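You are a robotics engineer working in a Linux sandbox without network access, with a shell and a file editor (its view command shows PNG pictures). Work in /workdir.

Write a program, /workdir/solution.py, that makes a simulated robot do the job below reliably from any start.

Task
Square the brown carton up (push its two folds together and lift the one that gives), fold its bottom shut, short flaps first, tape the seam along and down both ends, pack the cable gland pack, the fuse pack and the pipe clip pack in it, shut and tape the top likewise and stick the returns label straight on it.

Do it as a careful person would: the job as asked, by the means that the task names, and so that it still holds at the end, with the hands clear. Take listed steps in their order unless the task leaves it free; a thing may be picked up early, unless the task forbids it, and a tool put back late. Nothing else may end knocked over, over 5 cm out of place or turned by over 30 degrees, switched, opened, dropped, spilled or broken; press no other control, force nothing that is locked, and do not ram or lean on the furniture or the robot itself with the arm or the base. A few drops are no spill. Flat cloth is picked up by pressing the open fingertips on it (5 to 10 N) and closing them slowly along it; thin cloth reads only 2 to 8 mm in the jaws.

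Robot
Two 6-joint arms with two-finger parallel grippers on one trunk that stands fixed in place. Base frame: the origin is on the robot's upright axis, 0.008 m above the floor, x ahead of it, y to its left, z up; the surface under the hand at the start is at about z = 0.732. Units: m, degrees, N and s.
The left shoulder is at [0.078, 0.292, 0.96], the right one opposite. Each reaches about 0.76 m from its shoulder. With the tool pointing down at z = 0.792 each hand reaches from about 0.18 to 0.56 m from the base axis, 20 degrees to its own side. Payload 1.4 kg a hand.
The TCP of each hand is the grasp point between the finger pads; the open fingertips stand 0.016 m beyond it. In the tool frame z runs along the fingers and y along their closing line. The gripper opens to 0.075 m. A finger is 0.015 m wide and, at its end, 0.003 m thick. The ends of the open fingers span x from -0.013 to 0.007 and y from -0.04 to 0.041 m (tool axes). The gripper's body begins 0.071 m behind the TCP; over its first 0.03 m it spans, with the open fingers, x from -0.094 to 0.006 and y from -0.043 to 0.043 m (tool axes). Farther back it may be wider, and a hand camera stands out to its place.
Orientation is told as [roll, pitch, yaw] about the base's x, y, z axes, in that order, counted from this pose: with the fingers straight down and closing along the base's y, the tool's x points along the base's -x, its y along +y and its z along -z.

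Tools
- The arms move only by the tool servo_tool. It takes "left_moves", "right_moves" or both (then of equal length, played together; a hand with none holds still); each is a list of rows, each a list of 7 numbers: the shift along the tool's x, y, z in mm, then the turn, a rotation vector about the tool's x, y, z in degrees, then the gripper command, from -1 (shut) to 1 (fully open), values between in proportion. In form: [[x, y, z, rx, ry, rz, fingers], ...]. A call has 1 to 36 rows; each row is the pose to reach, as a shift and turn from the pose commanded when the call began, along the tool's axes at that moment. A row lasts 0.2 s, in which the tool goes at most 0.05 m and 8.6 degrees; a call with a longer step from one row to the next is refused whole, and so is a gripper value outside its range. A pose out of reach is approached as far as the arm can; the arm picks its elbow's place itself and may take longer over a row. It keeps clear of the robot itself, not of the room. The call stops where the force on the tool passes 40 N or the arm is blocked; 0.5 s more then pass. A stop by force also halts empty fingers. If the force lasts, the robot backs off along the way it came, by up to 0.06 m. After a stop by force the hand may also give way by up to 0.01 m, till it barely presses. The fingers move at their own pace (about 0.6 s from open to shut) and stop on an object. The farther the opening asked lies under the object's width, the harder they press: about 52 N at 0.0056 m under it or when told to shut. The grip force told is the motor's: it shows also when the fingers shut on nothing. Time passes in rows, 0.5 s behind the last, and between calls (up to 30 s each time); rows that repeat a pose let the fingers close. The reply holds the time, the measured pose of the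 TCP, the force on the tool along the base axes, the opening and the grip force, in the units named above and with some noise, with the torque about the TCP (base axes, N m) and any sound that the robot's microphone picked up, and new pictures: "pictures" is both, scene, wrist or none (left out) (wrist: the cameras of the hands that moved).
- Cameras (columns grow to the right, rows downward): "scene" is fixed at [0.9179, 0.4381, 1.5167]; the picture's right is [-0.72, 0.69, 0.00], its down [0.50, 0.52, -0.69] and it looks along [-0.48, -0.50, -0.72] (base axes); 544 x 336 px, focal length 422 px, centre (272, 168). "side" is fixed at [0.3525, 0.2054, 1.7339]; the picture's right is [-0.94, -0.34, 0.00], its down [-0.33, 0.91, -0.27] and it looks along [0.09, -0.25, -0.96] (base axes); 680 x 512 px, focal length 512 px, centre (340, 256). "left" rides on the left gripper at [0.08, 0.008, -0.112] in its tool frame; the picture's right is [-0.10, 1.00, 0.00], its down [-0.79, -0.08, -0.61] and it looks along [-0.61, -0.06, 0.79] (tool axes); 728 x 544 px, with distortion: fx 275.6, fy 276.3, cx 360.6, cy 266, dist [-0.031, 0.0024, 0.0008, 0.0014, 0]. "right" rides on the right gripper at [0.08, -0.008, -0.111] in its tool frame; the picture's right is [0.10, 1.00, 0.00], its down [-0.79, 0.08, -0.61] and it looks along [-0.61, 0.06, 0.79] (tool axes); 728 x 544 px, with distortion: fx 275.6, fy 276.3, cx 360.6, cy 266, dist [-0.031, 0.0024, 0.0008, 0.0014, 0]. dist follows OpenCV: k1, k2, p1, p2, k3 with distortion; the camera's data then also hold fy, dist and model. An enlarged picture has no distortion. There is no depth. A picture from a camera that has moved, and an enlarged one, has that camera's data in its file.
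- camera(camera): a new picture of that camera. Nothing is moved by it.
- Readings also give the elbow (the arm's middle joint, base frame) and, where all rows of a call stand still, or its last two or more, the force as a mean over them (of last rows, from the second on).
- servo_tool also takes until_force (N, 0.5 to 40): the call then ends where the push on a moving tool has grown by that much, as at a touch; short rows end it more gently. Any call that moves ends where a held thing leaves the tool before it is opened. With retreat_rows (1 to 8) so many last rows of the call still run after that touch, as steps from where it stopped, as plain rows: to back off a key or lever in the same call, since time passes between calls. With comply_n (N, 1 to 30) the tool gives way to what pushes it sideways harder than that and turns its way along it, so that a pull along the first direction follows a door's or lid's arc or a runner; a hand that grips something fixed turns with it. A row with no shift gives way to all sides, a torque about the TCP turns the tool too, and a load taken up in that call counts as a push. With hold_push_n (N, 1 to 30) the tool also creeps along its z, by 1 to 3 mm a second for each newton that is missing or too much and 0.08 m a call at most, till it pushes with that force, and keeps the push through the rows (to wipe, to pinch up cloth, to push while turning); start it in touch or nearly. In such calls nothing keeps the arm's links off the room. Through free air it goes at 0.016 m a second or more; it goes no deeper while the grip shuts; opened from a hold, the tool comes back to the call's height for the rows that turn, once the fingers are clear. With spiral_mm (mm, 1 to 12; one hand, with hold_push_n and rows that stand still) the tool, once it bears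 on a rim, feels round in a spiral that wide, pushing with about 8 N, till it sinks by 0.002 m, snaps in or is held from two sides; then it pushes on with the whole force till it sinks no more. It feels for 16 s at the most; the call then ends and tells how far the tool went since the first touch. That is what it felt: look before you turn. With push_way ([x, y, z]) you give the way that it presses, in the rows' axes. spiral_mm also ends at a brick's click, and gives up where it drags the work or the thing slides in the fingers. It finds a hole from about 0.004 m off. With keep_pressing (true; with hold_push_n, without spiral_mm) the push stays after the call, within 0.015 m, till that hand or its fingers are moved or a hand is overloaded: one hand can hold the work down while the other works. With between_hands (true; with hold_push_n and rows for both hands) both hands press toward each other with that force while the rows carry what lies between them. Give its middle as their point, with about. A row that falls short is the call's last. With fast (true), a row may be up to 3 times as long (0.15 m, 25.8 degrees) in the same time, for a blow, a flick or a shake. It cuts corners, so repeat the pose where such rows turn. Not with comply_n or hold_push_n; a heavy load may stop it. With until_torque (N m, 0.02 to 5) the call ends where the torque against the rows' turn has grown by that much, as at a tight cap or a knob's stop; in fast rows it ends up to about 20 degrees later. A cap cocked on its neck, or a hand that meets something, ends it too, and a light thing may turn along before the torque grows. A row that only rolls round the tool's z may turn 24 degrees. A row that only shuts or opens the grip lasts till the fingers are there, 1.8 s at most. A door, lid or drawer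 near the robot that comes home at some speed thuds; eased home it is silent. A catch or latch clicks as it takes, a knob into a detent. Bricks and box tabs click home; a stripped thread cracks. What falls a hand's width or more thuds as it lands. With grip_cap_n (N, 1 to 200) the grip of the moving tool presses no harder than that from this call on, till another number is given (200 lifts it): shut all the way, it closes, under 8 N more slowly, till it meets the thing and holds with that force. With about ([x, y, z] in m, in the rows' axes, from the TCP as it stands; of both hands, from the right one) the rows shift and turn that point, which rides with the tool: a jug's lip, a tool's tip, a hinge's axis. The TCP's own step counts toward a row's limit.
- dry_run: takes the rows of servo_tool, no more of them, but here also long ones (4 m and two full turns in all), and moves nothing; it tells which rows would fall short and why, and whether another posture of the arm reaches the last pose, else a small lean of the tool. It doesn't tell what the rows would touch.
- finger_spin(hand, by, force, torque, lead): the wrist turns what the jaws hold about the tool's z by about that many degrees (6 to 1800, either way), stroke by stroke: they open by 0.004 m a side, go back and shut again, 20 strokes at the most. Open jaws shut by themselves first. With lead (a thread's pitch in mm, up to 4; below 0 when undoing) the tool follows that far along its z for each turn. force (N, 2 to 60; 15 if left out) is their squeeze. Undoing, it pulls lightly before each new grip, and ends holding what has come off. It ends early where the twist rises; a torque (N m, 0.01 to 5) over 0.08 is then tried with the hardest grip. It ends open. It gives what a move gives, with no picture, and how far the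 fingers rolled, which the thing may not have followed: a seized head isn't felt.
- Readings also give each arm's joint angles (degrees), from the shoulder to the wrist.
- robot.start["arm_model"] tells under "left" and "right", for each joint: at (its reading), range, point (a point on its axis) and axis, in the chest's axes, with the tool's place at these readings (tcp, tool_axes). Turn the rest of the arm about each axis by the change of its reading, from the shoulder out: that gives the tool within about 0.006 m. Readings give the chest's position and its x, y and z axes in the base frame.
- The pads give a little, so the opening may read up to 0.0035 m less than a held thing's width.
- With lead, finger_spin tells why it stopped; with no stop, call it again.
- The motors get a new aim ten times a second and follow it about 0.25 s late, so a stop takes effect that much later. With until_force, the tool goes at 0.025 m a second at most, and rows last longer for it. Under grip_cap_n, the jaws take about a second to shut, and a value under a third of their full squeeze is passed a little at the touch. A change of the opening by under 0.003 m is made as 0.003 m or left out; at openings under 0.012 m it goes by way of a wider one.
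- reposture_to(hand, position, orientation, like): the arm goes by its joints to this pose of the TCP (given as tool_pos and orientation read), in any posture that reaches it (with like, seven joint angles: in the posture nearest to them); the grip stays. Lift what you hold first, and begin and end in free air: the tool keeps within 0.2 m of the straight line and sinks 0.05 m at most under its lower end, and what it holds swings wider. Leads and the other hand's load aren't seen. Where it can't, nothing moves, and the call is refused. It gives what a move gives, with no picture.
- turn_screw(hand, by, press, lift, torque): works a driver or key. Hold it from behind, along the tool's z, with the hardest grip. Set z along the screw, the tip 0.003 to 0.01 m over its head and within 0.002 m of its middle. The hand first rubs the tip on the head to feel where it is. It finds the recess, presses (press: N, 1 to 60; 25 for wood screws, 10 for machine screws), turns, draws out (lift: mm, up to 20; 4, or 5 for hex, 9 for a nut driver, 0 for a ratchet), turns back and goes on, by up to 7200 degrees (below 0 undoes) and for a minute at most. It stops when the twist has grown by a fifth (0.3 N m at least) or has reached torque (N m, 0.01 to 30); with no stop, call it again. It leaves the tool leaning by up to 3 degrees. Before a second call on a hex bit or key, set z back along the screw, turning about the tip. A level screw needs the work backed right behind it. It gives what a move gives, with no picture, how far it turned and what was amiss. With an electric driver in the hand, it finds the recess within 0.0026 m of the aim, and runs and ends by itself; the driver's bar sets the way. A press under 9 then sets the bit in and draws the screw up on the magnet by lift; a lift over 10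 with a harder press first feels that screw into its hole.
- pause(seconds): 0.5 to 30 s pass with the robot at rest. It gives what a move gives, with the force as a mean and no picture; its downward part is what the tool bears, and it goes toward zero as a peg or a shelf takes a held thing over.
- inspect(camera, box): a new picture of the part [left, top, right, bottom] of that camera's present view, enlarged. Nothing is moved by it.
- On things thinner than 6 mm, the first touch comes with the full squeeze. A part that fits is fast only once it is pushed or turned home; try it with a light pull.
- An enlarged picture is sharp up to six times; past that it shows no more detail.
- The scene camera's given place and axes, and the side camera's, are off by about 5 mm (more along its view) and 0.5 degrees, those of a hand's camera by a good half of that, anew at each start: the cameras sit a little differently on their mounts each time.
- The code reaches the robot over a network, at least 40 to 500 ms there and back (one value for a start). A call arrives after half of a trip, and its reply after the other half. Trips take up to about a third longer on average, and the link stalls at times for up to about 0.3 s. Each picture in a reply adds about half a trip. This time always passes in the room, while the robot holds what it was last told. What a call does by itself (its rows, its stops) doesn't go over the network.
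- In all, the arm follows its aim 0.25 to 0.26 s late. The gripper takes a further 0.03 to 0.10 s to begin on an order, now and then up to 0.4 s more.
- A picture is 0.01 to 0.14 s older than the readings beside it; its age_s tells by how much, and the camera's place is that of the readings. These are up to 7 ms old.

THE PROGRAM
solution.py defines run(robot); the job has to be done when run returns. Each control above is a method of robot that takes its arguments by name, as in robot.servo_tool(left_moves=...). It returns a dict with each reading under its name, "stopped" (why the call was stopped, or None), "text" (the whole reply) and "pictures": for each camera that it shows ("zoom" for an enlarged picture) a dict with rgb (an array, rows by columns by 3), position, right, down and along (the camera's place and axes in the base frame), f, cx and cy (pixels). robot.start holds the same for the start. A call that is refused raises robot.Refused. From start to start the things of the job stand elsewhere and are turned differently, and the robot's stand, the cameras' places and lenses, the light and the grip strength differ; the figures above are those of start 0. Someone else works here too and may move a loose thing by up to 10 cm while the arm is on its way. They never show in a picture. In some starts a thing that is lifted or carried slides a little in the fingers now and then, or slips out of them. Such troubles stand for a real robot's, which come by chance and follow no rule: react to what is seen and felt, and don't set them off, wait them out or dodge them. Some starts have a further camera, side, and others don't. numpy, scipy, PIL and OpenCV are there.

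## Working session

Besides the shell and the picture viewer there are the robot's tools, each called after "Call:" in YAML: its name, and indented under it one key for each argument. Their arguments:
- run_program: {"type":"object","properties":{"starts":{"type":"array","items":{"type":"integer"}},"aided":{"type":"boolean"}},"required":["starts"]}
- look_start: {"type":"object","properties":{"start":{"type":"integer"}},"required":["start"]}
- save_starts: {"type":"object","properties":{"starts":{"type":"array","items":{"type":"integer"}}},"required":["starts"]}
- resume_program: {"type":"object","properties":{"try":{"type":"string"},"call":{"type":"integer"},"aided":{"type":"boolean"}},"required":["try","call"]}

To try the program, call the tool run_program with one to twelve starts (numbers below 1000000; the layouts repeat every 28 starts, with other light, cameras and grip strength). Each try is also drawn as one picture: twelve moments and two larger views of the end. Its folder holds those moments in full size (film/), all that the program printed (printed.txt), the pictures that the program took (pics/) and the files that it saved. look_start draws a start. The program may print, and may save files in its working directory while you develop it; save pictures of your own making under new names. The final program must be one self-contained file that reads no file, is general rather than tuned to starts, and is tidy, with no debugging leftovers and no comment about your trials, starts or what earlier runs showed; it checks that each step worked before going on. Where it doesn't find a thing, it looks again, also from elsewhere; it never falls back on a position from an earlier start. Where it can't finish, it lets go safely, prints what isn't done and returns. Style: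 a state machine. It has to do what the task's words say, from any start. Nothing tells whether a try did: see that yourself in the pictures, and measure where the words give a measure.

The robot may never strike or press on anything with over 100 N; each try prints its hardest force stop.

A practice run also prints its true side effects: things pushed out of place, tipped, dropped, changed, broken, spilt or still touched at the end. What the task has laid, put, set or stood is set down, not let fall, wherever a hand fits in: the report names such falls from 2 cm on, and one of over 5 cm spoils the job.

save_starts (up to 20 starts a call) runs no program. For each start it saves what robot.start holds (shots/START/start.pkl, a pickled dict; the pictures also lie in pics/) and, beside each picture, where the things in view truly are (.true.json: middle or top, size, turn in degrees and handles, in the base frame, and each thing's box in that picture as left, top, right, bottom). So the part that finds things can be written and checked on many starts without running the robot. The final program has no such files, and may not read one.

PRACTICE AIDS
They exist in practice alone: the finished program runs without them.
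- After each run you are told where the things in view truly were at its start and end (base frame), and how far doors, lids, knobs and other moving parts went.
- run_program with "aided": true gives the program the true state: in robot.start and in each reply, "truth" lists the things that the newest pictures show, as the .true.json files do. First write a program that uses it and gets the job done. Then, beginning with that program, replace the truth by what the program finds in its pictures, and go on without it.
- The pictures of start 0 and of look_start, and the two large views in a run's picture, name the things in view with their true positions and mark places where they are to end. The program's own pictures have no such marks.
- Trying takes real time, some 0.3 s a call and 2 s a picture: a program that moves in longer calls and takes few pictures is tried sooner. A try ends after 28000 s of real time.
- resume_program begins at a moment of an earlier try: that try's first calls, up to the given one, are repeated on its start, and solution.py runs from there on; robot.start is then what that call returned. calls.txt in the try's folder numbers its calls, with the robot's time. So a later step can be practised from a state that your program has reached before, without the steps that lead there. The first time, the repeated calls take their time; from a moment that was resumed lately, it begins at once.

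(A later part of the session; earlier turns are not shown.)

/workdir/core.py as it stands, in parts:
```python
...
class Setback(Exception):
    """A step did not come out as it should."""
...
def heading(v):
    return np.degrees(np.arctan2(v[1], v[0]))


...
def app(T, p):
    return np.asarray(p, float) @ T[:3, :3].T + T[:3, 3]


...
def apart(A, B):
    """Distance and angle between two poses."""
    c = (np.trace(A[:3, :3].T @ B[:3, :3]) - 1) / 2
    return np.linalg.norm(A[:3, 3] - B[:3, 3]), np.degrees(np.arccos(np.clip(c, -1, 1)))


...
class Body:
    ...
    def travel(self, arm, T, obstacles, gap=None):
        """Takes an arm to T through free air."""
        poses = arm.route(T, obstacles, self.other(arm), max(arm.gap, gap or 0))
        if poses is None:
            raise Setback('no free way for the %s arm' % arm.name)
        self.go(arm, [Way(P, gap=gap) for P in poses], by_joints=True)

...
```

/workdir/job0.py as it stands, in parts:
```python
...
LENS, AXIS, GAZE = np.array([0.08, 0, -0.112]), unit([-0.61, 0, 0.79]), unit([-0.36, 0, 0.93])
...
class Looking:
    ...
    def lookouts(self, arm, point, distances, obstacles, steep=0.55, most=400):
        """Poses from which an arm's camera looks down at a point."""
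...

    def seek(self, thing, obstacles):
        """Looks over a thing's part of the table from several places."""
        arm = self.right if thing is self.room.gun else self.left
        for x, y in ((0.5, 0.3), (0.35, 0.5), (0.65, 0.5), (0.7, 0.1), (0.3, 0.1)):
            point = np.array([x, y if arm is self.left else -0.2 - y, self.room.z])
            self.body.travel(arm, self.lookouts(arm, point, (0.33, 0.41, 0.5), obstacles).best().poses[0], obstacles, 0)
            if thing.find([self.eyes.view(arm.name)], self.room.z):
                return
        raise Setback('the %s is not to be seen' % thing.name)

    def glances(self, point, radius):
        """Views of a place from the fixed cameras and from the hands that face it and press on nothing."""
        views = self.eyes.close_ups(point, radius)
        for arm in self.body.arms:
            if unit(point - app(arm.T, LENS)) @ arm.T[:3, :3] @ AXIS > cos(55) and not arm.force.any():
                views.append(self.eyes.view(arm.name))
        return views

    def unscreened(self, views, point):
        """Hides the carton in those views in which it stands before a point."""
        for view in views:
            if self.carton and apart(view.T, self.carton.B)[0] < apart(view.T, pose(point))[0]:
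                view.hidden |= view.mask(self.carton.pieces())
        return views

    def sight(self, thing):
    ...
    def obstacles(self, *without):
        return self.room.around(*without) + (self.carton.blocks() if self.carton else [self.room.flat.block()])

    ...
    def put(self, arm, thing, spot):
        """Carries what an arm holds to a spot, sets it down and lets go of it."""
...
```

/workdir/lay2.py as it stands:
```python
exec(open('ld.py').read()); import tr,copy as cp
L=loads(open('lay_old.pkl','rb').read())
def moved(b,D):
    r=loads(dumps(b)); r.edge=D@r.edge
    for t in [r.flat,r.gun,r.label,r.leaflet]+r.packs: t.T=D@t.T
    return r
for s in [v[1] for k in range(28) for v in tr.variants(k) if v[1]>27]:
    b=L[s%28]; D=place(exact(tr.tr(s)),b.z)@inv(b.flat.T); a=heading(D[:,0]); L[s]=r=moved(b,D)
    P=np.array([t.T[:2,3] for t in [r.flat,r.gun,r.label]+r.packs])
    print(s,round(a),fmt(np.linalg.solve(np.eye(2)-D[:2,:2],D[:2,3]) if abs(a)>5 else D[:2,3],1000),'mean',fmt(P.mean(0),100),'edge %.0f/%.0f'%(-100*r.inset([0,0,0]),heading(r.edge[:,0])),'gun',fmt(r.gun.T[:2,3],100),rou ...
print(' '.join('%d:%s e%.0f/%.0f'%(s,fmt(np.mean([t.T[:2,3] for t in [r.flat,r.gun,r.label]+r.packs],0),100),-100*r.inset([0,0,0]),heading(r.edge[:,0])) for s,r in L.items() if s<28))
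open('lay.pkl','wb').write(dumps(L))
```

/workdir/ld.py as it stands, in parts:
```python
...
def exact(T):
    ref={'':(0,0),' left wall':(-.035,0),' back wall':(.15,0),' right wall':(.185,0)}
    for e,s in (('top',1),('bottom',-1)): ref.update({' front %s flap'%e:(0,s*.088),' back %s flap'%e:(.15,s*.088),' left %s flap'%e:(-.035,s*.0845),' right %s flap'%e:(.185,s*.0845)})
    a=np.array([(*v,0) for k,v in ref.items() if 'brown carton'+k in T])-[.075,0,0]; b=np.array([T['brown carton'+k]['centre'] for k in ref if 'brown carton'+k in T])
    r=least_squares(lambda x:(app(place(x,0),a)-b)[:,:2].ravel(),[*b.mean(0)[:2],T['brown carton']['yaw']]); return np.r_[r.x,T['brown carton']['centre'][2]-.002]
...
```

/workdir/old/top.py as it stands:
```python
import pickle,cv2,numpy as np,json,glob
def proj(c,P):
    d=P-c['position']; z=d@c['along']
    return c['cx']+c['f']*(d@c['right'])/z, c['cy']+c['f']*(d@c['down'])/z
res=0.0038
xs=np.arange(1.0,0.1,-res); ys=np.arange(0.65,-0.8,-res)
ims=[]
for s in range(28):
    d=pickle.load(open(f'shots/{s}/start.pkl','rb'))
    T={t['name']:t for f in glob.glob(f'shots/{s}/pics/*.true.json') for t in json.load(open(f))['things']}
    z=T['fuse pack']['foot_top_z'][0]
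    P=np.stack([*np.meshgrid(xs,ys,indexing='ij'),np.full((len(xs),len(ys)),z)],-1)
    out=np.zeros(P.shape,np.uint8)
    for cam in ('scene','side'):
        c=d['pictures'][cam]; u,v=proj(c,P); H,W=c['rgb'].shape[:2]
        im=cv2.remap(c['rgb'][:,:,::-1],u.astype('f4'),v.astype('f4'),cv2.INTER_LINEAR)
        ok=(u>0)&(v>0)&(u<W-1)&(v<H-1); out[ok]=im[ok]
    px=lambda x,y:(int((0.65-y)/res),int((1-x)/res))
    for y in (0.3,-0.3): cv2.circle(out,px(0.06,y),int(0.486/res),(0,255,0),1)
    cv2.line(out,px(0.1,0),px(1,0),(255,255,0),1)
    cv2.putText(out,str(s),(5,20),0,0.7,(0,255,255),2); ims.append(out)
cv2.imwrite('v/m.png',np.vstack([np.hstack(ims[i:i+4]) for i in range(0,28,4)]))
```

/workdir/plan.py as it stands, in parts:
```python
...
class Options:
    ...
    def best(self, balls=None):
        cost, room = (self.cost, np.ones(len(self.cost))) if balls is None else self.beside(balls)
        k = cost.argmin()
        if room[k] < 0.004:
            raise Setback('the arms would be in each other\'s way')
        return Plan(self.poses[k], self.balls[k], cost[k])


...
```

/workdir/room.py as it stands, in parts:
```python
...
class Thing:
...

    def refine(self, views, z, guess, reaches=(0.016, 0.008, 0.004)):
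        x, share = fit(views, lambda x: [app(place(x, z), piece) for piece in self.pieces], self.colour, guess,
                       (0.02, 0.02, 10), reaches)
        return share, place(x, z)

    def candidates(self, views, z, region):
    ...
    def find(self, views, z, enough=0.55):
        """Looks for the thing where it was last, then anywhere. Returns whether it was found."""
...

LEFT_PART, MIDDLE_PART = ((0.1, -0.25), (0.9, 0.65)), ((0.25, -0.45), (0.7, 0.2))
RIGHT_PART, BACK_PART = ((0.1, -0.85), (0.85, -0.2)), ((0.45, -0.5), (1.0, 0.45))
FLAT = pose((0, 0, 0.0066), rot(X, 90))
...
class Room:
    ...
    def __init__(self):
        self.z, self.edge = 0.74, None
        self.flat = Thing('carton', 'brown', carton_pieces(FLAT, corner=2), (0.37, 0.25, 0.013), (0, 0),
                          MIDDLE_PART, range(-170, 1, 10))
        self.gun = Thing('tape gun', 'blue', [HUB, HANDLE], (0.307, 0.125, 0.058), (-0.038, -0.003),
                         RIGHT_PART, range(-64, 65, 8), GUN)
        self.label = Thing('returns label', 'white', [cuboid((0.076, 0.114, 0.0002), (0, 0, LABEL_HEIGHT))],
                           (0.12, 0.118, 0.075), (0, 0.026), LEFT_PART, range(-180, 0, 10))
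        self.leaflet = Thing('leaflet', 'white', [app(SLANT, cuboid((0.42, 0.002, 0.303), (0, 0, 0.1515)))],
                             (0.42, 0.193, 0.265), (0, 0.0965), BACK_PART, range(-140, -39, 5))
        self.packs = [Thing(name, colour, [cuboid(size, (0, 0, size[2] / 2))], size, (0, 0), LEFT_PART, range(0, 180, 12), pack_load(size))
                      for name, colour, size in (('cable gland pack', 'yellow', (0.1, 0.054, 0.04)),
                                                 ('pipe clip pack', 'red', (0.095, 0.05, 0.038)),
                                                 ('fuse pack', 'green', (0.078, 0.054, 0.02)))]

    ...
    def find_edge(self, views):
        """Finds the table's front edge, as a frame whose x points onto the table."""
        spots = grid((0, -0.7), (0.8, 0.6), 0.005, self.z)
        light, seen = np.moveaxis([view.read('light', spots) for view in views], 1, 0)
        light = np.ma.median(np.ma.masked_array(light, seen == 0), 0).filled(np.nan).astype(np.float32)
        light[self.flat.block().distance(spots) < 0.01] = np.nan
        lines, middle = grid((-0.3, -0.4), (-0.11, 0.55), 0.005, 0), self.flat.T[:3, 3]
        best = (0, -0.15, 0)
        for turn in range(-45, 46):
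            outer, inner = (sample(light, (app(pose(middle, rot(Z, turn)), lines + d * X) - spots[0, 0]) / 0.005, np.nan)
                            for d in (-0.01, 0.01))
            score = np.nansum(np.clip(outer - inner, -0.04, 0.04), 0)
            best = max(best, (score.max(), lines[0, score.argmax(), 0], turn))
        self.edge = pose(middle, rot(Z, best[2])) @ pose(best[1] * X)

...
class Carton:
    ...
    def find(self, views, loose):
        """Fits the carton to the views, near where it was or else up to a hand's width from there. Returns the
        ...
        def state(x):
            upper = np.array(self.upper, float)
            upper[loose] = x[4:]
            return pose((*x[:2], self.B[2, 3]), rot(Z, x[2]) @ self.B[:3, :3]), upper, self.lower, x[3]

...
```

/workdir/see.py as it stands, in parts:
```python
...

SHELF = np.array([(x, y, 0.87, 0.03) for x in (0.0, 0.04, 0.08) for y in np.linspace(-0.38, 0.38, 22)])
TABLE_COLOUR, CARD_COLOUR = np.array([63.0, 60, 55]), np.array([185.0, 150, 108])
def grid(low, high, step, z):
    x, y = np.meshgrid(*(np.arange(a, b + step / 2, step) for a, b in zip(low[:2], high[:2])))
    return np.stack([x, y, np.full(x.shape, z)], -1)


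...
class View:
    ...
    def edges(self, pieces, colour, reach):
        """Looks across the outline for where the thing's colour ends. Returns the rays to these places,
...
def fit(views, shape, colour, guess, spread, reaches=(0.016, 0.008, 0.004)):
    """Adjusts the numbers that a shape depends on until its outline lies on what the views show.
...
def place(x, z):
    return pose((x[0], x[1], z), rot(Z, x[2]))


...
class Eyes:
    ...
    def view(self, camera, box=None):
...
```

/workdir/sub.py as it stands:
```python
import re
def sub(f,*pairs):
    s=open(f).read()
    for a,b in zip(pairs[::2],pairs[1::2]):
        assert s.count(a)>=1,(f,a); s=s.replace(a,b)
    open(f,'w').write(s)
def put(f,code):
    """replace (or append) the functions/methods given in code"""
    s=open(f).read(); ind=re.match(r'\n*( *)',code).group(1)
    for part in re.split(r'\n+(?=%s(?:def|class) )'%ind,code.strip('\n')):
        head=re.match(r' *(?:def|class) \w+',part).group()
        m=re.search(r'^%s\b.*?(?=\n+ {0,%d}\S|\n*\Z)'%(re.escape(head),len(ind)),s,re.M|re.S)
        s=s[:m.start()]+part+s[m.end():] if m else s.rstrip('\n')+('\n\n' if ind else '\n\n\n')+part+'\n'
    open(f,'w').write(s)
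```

View /workdir/v/m.png

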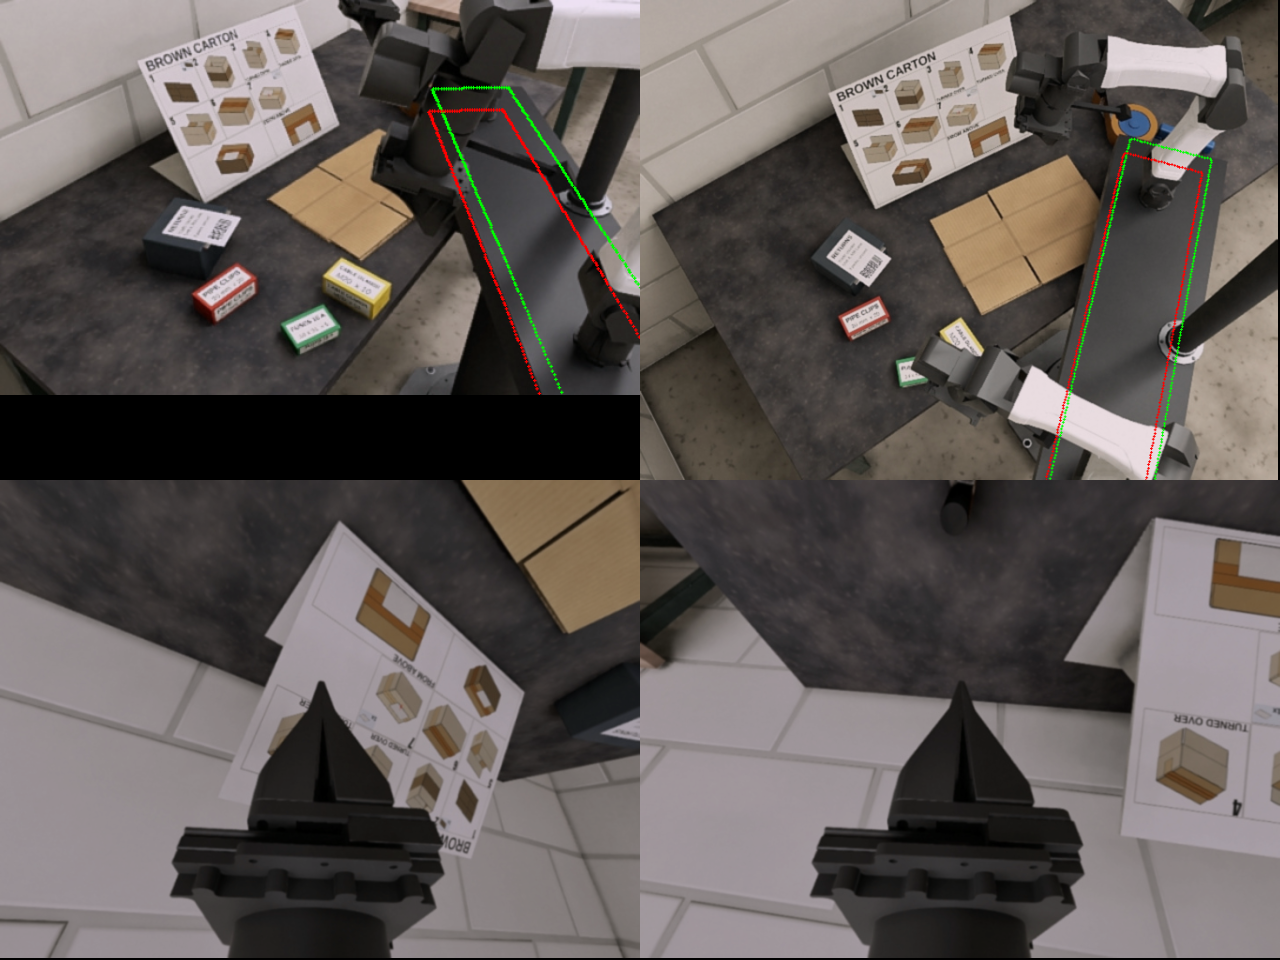

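```bash
cd /workdir && cat > e.py <<'EOF'
from sub import *
sub('see.py',"(x, y, 0.87, 0.03) for x in (0.0, 0.04, 0.08) for y in np.linspace(-0.38, 0.38, 22)","(x, y, 0.835, 0.035) for x in np.linspace(-0.05, 0.12, 5) for y in np.linspace(-0.4, 0.4, 21)")
sub('room.py',"""LEFT_PART, MIDDLE_PART = ((0.1, -0.25), (0.9, 0.65)), ((0.25, -0.45), (0.7, 0.2))
RIGHT_PART, BACK_PART = ((0.1, -0.85), (0.85, -0.2)), ((0.45, -0.5), (1.0, 0.45))""",
"""LEFT_PART, MIDDLE_PART = ((0.05, -0.3), (0.9, 0.7)), ((0.2, -0.45), (0.72, 0.25))
RIGHT_PART, BACK_PART = ((-0.05, -0.85), (0.85, -0.1)), ((0.4, -0.6), (1.0, 0.45))""",
"range(-64, 65, 8)","range(-90, 91, 9)","range(-140, -39, 5)","range(-160, -39, 5)","range(-170, 1, 10)","range(-180, 0, 10)",
"""        best = (0, -0.15, 0)
        for turn in range(-45, 46):
""","""        best = (0, -0.15, heading(self.leaflet.T[:, 1]))
        for turn in best[2] + np.arange(-22, 23):
""","grid((0, -0.7), (0.8, 0.6), 0.005, self.z)","grid((0, -0.7), (0.9, 0.6), 0.005, self.z)","(-0.11, 0.55)","(-0.09, 0.6)",
"""        return share, place(x, z)
""","""        least = min(sum(len(view.edges([app(place(x, z), piece)], self.colour, 0.004)[0]) for view in views) for piece in self.pieces)
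        return share * min(1, least / 15), place(x, z)
""","""reaches=(0.016, 0.008, 0.004)):
        x, share = fit(views, lambda x: [app(place(x, z), piece) for piece in self.pieces], self.colour, guess,
                       (0.02, 0.02, 10), reaches)
""","""):
        \"\"\"Fits the thing to the views. That counts in full only if each of its pieces is seen.\"\"\"
        x, share = fit(views, lambda x: [app(place(x, z), piece) for piece in self.pieces], self.colour, guess, (0.02, 0.02, 10))
""","guess, ):","guess):")
put('job0.py','''
    def seek(self, thing, obstacles):
        """Looks from ever new places: where a thing was last, then all over its part of the table."""
        arm, views = self.right if thing is self.room.gun else self.left, []
        points = [] if thing.T is None else [app(thing.T, thing.middle)] * 2
        points += [app(self.room.edge, (x, arm.sign * y, 0)) for x, y in ((0.22, 0.35), (0.15, 0.4), (0.35, 0.3), (0.25, 0.55), (0.2, 0.1))]
        for point in points:
            with suppress(Setback):
                options = self.lookouts(arm, point, (0.3, 0.38, 0.47), obstacles, 0.7)
                lenses = options.poses[:, 0, :3] @ [*LENS, 1]
                known = sum(3 * np.exp(-np.linalg.norm(lenses - view.T[:3, 3], axis=1) / 0.1) for view in views)
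                self.body.travel(arm, options.poses[(options.cost + known).argmin(), 0], obstacles, 0)
                views += self.unscreened([self.eyes.view(arm.name)], point)
                if thing.find(views[-3:], self.room.z):
                    return
        raise Setback('the %s is not to be seen' % thing.name)

    def sight(self, thing):
        """Looks where a thing is now. Returns whether it is where it was before."""
        was, middle = thing.T, app(thing.T, thing.middle)
        if not thing.find(self.unscreened(self.glances(middle, 0.13 + thing.size.max() / 2), middle), self.room.z):
            self.seek(thing, self.obstacles())
        distance, angle = apart(was, thing.T)
        return distance < 0.015 and angle < 10
''')
sub('lay2.py',"    b=L[s%28]; D=place(exact(tr.tr(s)),b.z)","    b=L[s%28]; T=tr.tr(s); T=T if 'brown carton' in T else state('104_start%d'%s,'arrange')['truth']; D=place(exact(T),b.z)")
EOF
python3 e.py; grep -n "self.sight" job?.py; python3 lay2.py | head -n -1; cat step3.py job3.py
```

```text
job0.py:160:            if not self.sight(thing):
job0.py:176:            self.sight(thing)
job0.py:189:        self.sight(thing)
job0.py:218:            self.sight(pack)
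job1.py:13:            self.sight(room.flat)
job1.py:49:        if not self.sight(room.flat):
job5.py:15:        if not self.sight(label):
job9.py:57:            self.sight(thing)
57 -45 331,-38 mean 52,-16 edge 25/-46 gun 28,-61 -35
31 0 50,-2 mean 52,-13 edge 32/-2 gun 54,-62 7
90 -45 300,131 mean 44,-8 edge 12/-43 gun 24,-50 -10
66 0 162,-137 mean 62,-16 edge 37/5 gun 70,-70 6
290 0 154,-37 mean 61,-6 edge 38/5 gun 69,-60 6
69 -45 255,-58 mean 46,-15 edge 24/-36 gun 21,-58 -40
294 -45 497,-15 mean 45,-8 edge 18/-47 gun 15,-53 -18
71 -45 350,36 mean 41,-5 edge 14/-38 gun 13,-52 -8
304 0 -66,-89 mean 46,-13 edge 24/-13 gun 44,-62 -21
55 0 -49,10 mean 58,-13 edge 37/-13 gun 48,-63 -7


# ---------------------------------------------------------------- the tape gun

ON_WALL, ON_TOP = 0.1255, 0.064                             # the roller's axis in the carton's frame
LEG, SEAM = (0, 0.02, 0.038), np.linspace(0.1, -0.1, 11)     # where it presses the tape on
RUBS = ((0, 0.002, 4.5), (0, 0.003, 5.5), (3, 0.002, 5.5), (-6, 0.002, 5.5), (9, 0, 7), (-12, 0, 7), (6, 0.005, 8))


def gun_hold(tilt, facing):
    return pose([-0.085, -0.02, 0.02], aim(sin(tilt) * X - cos(tilt) * Z, y=-facing * Y))


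WORKING_HOLD = gun_hold(20, 1)


def moving_holds():
    ways = [(tilt, roll) for tilt in range(-20, 51, 10) for roll in (-16, -8, 0, 8, 16)]
    held = np.array([gun_hold(tilt, -1) for tilt, _ in ways])
    return Holds(np.array([turned(T, T[:3, 3], X, roll) for T, (_, roll) in zip(held, ways)]), held,
                 np.array([((tilt - 15) / 40) ** 2 + (roll / 10) ** 2 for tilt, roll in ways]))


def gun_at(B, x, z, pitch):
    """The gun with its roller at a place in the plane of the seam and its handle leading to the left."""
    return B @ at(x * X + z * Z, aim(-Y, x=cos(45 - pitch) * X - sin(45 - pitch) * Z), ROLLER)[0]


def plan_park(arm, room, work):
    """A plan to lay the gun beside the carton, turned so that the arm can take it in the working hold."""
    spots = places(np.arange(0.26, 0.62, 0.02), np.arange(-0.68, -0.3, 0.02), range(10, 91, 10), room.z)
    around = room.around(room.gun) + [Block(work, (0.3, 0.2, 0.5))]
    outline = np.vstack([disc(0.055, (0, 0.009, 0.02)), ROLLER, HANDLE])
    inset = np.array([room.inset(app(T, [(0, 0, 0), ROLLER, (-0.1, -0.02, 0)])).min() for T in spots])
    cost = (np.exp((0.03 - spacing(spots, outline, around[1:])) / 0.02) + np.exp((0.03 - inset) / 0.015)
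            + np.exp((-0.55 - app(inv(room.edge), spots[:, :3, 3])[:, 1]) / 0.02))
    cost = rate_holds(arm, spots @ WORKING_HOLD, around, GUN.gap, cost + np.exp((20 - arm.leeway(spots @ WORKING_HOLD)) / 8))
    best = np.argsort(cost)[:150]
    return plan_carry(arm, room.gun, moving_holds(), spots[best], around, cost[best])


def gun_balls(arm, gun, B, stations):
    """The balls of the arm with the gun at some stations of its run, and those of the arm alone."""
    poses = np.array([gun_at(B, *station) @ WORKING_HOLD for station in stations])
    balls = gun.burden(copy(arm), WORKING_HOLD).balls(ik(arm.sign, poses)[0], GUN.width)
    first, bare = 2 * len(FINGER_BALLS) + len(HAND_BALLS), balls.copy()
    bare[:, first:first + len(GUN.balls)] = bare[:, :1]
    return np.reshape([balls, bare], (2, -1, 4))


def plan_steady(arms, gun, B, around):
    """A left fingertip holds the carton down while the roller presses on its left end. The nearer to the middle, the
    less the carton turns, but the robot also keeps the arms apart as they are commanded. Returns the pose and the force."""
    R, off = gripping(-Z, 51)
    spots = np.array([(x, y, 0.0525) for x in (-0.09, -0.07, -0.05, -0.03) for y in (0.03, 0.045, 0.06)])
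    poses, cost = at(app(B, spots), R).reshape(-1, 4, 4), np.add.outer(2 * off, 25 * spots[:, 1] - 15 * spots[:, 0]).ravel()
    other = gun_balls(arms[1], gun, B, [(-0.133, 0.042, 5), (-ON_WALL, 0, 5)])
    for force, margin in ((17, 0.018), (13, 0.014), (11, 0.004)):
        with suppress(Setback):
            options = Options(arms[0], np.stack([poses, arms[0].pressing(poses, -force * Z)], 1),
                              [around + carton_blocks(B, SHUT), []], 0, cost, 1000)
            return options.best(other + [[[0, 0, 0, 0.004]], [[0, 0, 0, margin]]]).poses[0], force
    raise Setback('there is no room to hold the carton')


def plan_cut(arm, gun, B, around, other):
    """The gun is drawn on from the end of its run, to wherever there is room."""
    ways = [(y, z, pitch) for y in (-1, -0.5, 0) for z in (0, 0.5) for pitch in (5, -10, -25)]
    poses = [[shifted(gun_at(B, -ON_WALL, 0, pitch), 0.135 * B[:3, :3] @ unit([-1, y, z])) @ gun.held] for y, z, pitch in ways]
    return Options(arm, poses, [around], arm.gap, np.array([z - y / 2 for y, z, _ in ways])).best(other.balls(other.q)[None])


def plan_return(arm, gun, home, around):
    steps = places((-0.015, 0, 0.015), (-0.015, 0, 0.015), (-10, 0, 10), 0)
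    spots = home @ pose(gun.middle) @ steps @ pose(-gun.middle)
    cost = [np.dot(apart(T, pose()), [60, 0.08]) for T in steps] + np.exp((0.04 - spacing(spots, GUN.balls[:, :3], around[1:])) / 0.01)
    return plan_carry(arm, gun, moving_holds(), spots, around, cost)


class Taping(Folding):
    """Taping the seam of whichever end is up."""

    def turn_gun(self):
        """The wrist cannot take the gun in the working hold as it lies, so it is first laid down turned."""
        gun = self.room.gun
        self.park = self.fetch(self.right, gun, lambda: plan_park(self.right, self.room, self.work))
        self.home = gun.T if self.home is None else self.home
        self.put(self.right, gun, self.park)
        return self.fold_short_flaps

    def take_gun(self):
        self.centre((1, 3))
        self.fetch(self.right, self.room.gun, lambda: (WORKING_HOLD, WORKING_HOLD, None))
        return self.cover

    def cover(self):
        """The left hand shuts both long flaps and stays on them."""
        body, arm, gun, B = self.body, self.left, self.room.gun, self.locate((1, 3))
        R = plan_cover(arm, B, self.room.around(), gun_balls(self.right, gun, B, [(SEAM[2], ON_TOP, -35)])[:1]).poses[0, :3, :3]
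        body.travel(arm, shifted(covering(B, R, 45).T, 0.05 * Z), self.obstacles(), OPEN)
        if self.moved():
            return self.cover
        body.go(arm, covering(B, R, 40), speed=0.08)
        body.settle(arm, tries=1)
        force = 0
        for angle in (52, 60, 68, 76, 84, 90):
            body.go(arm, covering(B, R, angle, force + 2.5), speed=0.06, rest=1)
            force = min(20, arm.resistance(-Z))
        body.go(arm, covering(B, R, 90, 25), speed=0.06, rest=1)
        if not -0.035 < arm.error()[2] < 0.004:
            raise Setback('the long flaps do not shut')
        self.carton.upper = SHUT
        self.glimpse()
        return self.start_tape

    def roll(self, stations, pitch, force=0.0, toward=None):
        """Leads the roller through stations (x, z) of the carton's frame, pressing toward a direction of that frame.
        If the left hand is on the carton it pushes against that. Returns whether tape was heard to come off the roll."""
        B, (left, right), heard = self.carton.B, self.body.arms, ''
        normals = [] if toward is None else [B[:3, :3] @ toward]
        push = force * sum(normals, 0 * Z)
        brace = Way(left.goal, [*(-0.6 * push[:2]), left.force[2]]) if left.force.any() else None
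        for x, z in stations:
            right.correct(normals)
            self.body.move(brace, Way(gun_at(B, x, z, pitch) @ self.room.gun.held, push), speed=0.03)
            heard += self.body.heard
            if right.gap < 0.01:
                self.check_hold(right, self.room.gun)
            if np.linalg.norm(right.error()) > 0.025:
                raise Setback('the roller is off the seam')
        return 'rip' in heard

    def stick(self, stations, pitch, toward):
        """Rolls the tape on. Where none comes off the roll, the gun is swung a little to either side and pressed harder."""
        gun, missed, ahead = self.room.gun, 0, unit(np.subtract(stations[1], stations[0]))

        def swing(station, angle):
            eased = self.roll([station], pitch, 0, toward)
            gun.held = gun.held @ pose(R=rot(Y, angle))
            gun.burden(self.right, gun.held)
            return self.roll([station], pitch, 0, toward) or eased

        for station in stations:
            for angle, lead, force in RUBS:
                if angle and swing(station, angle) or self.roll([station + lead * ahead], pitch, force, toward):
                    missed = 0
                    break
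            else:
                missed += 1
            if missed > 1:
                raise Setback('the tape does not stick')

    def start_tape(self):
        """Tapes up the right end and as far along the seam as the left hand leaves room."""
        self.body.travel(self.right, gun_at(self.carton.B, 0.16, 0, -35) @ self.room.gun.held, self.obstacles())
        self.check_hold(self.right, self.room.gun)
        self.roll([(0.14, 0), (0.134, 0)], -35)
        self.stick([(ON_WALL, z) for z in LEG], -35, -X)
        self.roll([(ON_WALL, 0.043)], -35, 3, -X)
        self.roll([(ON_WALL, 0.05)], -35, 1.5, -X)
        self.roll([(0.128, 0.06), (0.127, 0.069), (0.118, 0.072), (0.102, 0.069)], -35)
        self.stick([(x, ON_TOP) for x in SEAM[:3]], -35, -Z)
        self.withdraw(self.left)
        return self.finish_tape

    def finish_tape(self):
        """Tapes the rest of the seam and down the left end, and draws the gun away until the tape parts."""
        body, (left, right), gun, B = self.body, self.body.arms, self.room.gun, self.locate()
        self.stick([(x, ON_TOP) for x in SEAM[3:]], -18, -Z)
        self.roll([(-0.103, ON_TOP)], -18, 3, -Z)
        self.roll([(-0.108, ON_TOP)], -18, 1.5, -Z)
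        self.roll([(-0.114, 0.07)], -12)
        self.roll([(-0.126, 0.069)], -4)
        self.roll([(-0.133, 0.06), (-0.133, 0.042)], 5)
        steady, force = plan_steady(body.arms, gun, B, self.room.around())
        body.travel(left, backed(steady, 0.03), self.obstacles(), 0)
        body.go(left, [steady, Way(steady, -force / 2 * Z), Way(steady, -force * Z)], speed=0.04)
        self.stick([(-ON_WALL, z) for z in LEG[::-1]], 5, X)
        self.roll([(-ON_WALL, 0), (-0.15, 0)], 5)
        body.go(right, plan_cut(right, gun, B, self.obstacles(), left).poses[-1], speed=0.04)
        if 'snap' not in body.heard:
            raise Setback('the tape has not parted')
        self.done.add('tape the ' + self.carton.upper_end())
        return self.park_gun

    def park_gun(self):
        if self.room.gun.held is not None:
            self.withdraw(self.left)
            self.put(self.right, self.room.gun, self.park)
        return self.return_gun if self.carton.upper_end() == 'top' else self.turn_over

    def return_gun(self):
        gun = self.room.gun
        self.put(self.right, gun, self.fetch(self.right, gun, lambda: plan_return(self.right, gun, self.home, self.obstacles(gun))))
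        distance, angle = apart(*(T @ pose(gun.middle) for T in (gun.T, self.home)))
        if distance > 0.035 or angle > 20:
            return self.return_gun
        self.done.add('put the tape gun back')
        return self.take_label
```

```bash
cd /workdir && ./da 57,31,90,66,290,69,294,71,304,55,27; echo; cat top.py; python3 top.py 57 66 294 27 290 71
```

```text
57 arrange the left arm cannot reach put_aside>fetch>plan_aside>rate_holds 2s asidec;31 ;90 ;66 arrange the left arm cannot reach slide>plan_slide 2s slide2;290 ;69 asidep2;294 arrange the left arm cannot reach put_aside>fetch>plan_aside>rate_holds 1s asidec;71 st0:3.7 ;304 ;55 asidef2 slide1;27 take_pack the left arm cannot reach fetch>plan_packing 5s asidec2;

import sys; A=sys.argv[1:]; sys.argv=sys.argv[:1]
exec(open('dry.py').read())
def top(job,name):
    r=job.room; im=np.full((330,440,3),255,'u1'); px=lambda p:np.int32(np.stack([220-300*np.array(p)[...,1],320-300*np.array(p)[...,0]],-1))
    def poly(p,c,fill=False):
        h=cv2.convexHull(px(p).reshape(-1,2)); cv2.fillConvexPoly(im,h,c) if fill else cv2.polylines(im,[h],True,c)
    poly(app(r.edge,cuboid((.7,3,0),(.35,0,0))),(225,225,225),True)
    for t,c in zip([r.flat,r.gun,r.label,r.leaflet]+r.packs,[(110,150,190),(200,100,0),(60,60,60),(170,170,170),(0,200,220),(0,0,220),(0,160,0)]): poly(app(t.T,cuboid(t.size,t.middle)),c,True)
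    poly(app(r.label.T,r.label.pieces[0]),(0,0,0))
    for s in (1,-1): cv2.circle(im,px([.078,s*.292]),4,(0,0,0),-1); cv2.circle(im,px([.078,s*.292]),180,(200,200,255))
    W=plan_place(r); poly(app(W,cuboid((.228,.158,0))),(255,0,255))
    with suppress(Setback): poly(app(plan_layout(job.body.arms,r,W)[0][-1],cuboid((.37,.25,0))),(0,100,0))
    cv2.putText(im,name,(5,20),0,.7,(0,0,0),2); return im
if __name__=='__main__': sheet([top(fresh(int(a)),a) for a in A],3,440)
```

View /workdir/v/m.png

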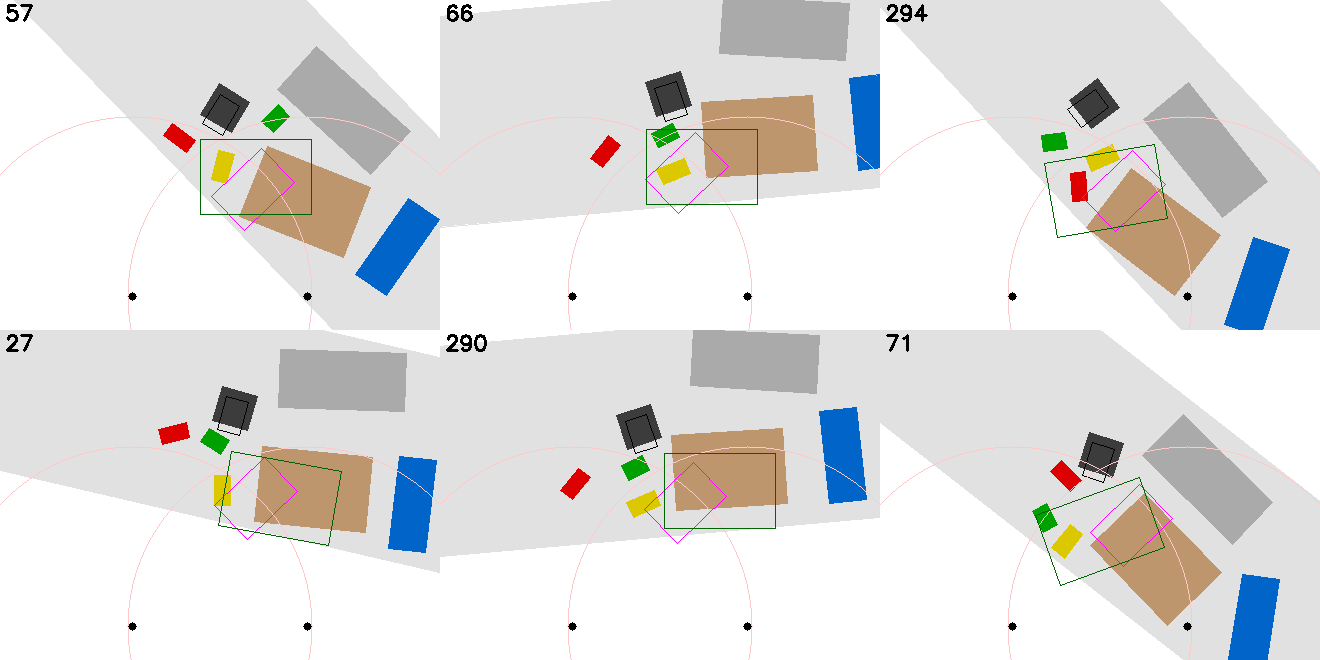

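```bash
cd /workdir && cat step4.py job4.py
```

```text
# ---------------------------------------------------------------- turning the carton over and packing it

PIVOT, ON_ITS_SIDE = (0, 0.055, 0.014), pose((0, 0.03, 0.079), rot(Z, -12) @ rot(X, 90))
FLOOR = -0.045
Berth = namedtuple('Berth', 'across lean height')
BERTHS = {'cable gland pack': Berth(0.039, 20, 0), 'pipe clip pack': Berth(-0.032, -10, 0), 'fuse pack': Berth(0.004, 0, 0.039)}


def packing_holds(pack):
    return pack_holds(pack, (-50, -40, -30), pack.size[0] / 2 - 0.022)


def way_in(arm, B, pack, held):
    """Poses of the tool from above the open carton down to a pack's berth. The hand only just fits in: it goes
    down midway between the end walls, and leans to lay the pack to one side."""
    across, lean, height = BERTHS[pack.name]
    facing, tilt = rot(Z, heading(-held[:, 0])), np.degrees(np.arccos(-held[2, 2]))
    corners = cuboid(pack.size, pack.middle)
    outline = np.vstack([corners, app(held, [(-0.096, 0, -0.05), (0.099, 0, -0.134)])])

    def tool(least_tilt, up):
        R = rot(X, lean) @ rot(Y, min(0, tilt - least_tilt)) @ facing
        along = outline @ R[0]
        return pose((0.002 - (along.max() + along.min()) / 2, across - min(up, 0.045) * sin(lean),
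                     FLOOR + height + up - (corners @ R[2]).min()), R) @ held

    return B @ [tool(55, 0.19 - height), tool(48, 0.11 - height), tool(42, 0.045), tool(40, 0)]


def plan_packing(arm, room, pack, carton):
    holds, around = packing_holds(pack), room.around(*room.packs)
    ways = [way_in(arm, carton.B, pack, held) for held in holds.held]
    cost = Options(arm, ways, [around] * 4, pack.size[1], holds.cost + 6 * (holds.held[:, 2, 2] + cos(45)) ** 2).rating
    cost = rate_holds(arm, pack.T @ holds.taken, room.around(pack) + carton.blocks(), OPEN, cost)
    if cost.min() > 6:
        raise Setback('the %s lies awkwardly' % pack.name)
    return holds.taken[cost.argmin()], holds.held[cost.argmin()], None


class Packing(Taping):
    """Turning the carton over and filling it."""

    def turn_over(self):
        """From here on the carton's frame points to its top."""
        self.carton = Carton(self.carton.B @ pose(R=rot(X, 180)), 180 - self.carton.corner, OPENED, SHUT)
        return self.turn

    def turn(self):
        """Lifted off its middle, the carton swings round by a quarter turn."""
        distance, angle = apart(self.carton.B, self.work @ ON_ITS_SIDE)
        if distance < 0.035 and angle < 12:
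            return self.stand
        self.lift_by_walls(PIVOT, 0.185 if angle > 60 else 0.16, self.work @ ON_ITS_SIDE)
        return self.turn

    def take_pack(self):
        arm, room = self.left, self.room
        pack = next((pack for pack in room.packs if 'pack the ' + pack.name not in self.done), None)
        if pack is None:
            return self.fold_short_flaps
        self.centre()
        try:
            plan_packing(arm, room, pack, self.carton)
        except Setback:
            self.put_aside(pack, app(self.carton.B, rim(0.3, 0.24, FLOOR)))
        self.fetch(arm, pack, lambda: plan_packing(arm, room, pack, self.carton))
        return self.stow_pack

    def stow_pack(self):
        body, arm, B = self.body, self.left, self.carton.B
        pack = next(pack for pack in self.room.packs if pack.held is not None)
        self.rest(self.right, self.obstacles(), 10)
        body.travel(arm, way_in(arm, B, pack, pack.held)[0], self.obstacles())
        self.check_hold(arm, pack)
        if self.moved():
            return self.stow_pack
        poses = list(way_in(arm, B, pack, pack.held))
        for k, T in enumerate(poses[:-1]):
            body.go(arm, T, speed=0.06)
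            if np.linalg.norm(arm.error()) > 0.018:
                body.go(arm, poses[k::-1], speed=0.06)
                raise Setback('the hand does not go into the carton')
            body.settle(arm, tries=2)
        body.go(arm, [poses[-1], Way(poses[-1], -1.5 * Z)], speed=0.04)
        if arm.error()[2] > 0.02:
            body.go(arm, poses[::-1], speed=0.06)
            raise Setback('the %s does not go down into the carton' % pack.name)
        arm.carry()
        pack.T, pack.held = arm.T @ inv(pack.held), None
        body.go(arm, arm.goal)
        body.grip(arm, pack.size[1] + 0.007)
        body.go(arm, poses[-2::-1], speed=0.06)
        if not self.inside(pack):
            raise Setback('the %s is not in the carton' % pack.name)
        return self.take_pack

    def inside(self, pack):
        """Looks into the carton from above, and counts a pack as packed if it shows there."""
        self.rest(self.left, self.obstacles(), -20)
        self.look_at(self.right, app(self.carton.B, 0.03 * X), (0.33, 0.38), 0.97)
        amount = self.eyes.view('right').read(pack.colour, app(self.carton.B, grid((-0.1, -0.07), (0.1, 0.07), 0.005, 0)))[0]
        if amount.sum() * 0.005 ** 2 > 0.15 * pack.size[0] * pack.size[1]:
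            self.done.add('pack the ' + pack.name)
        return 'pack the ' + pack.name in self.done
```

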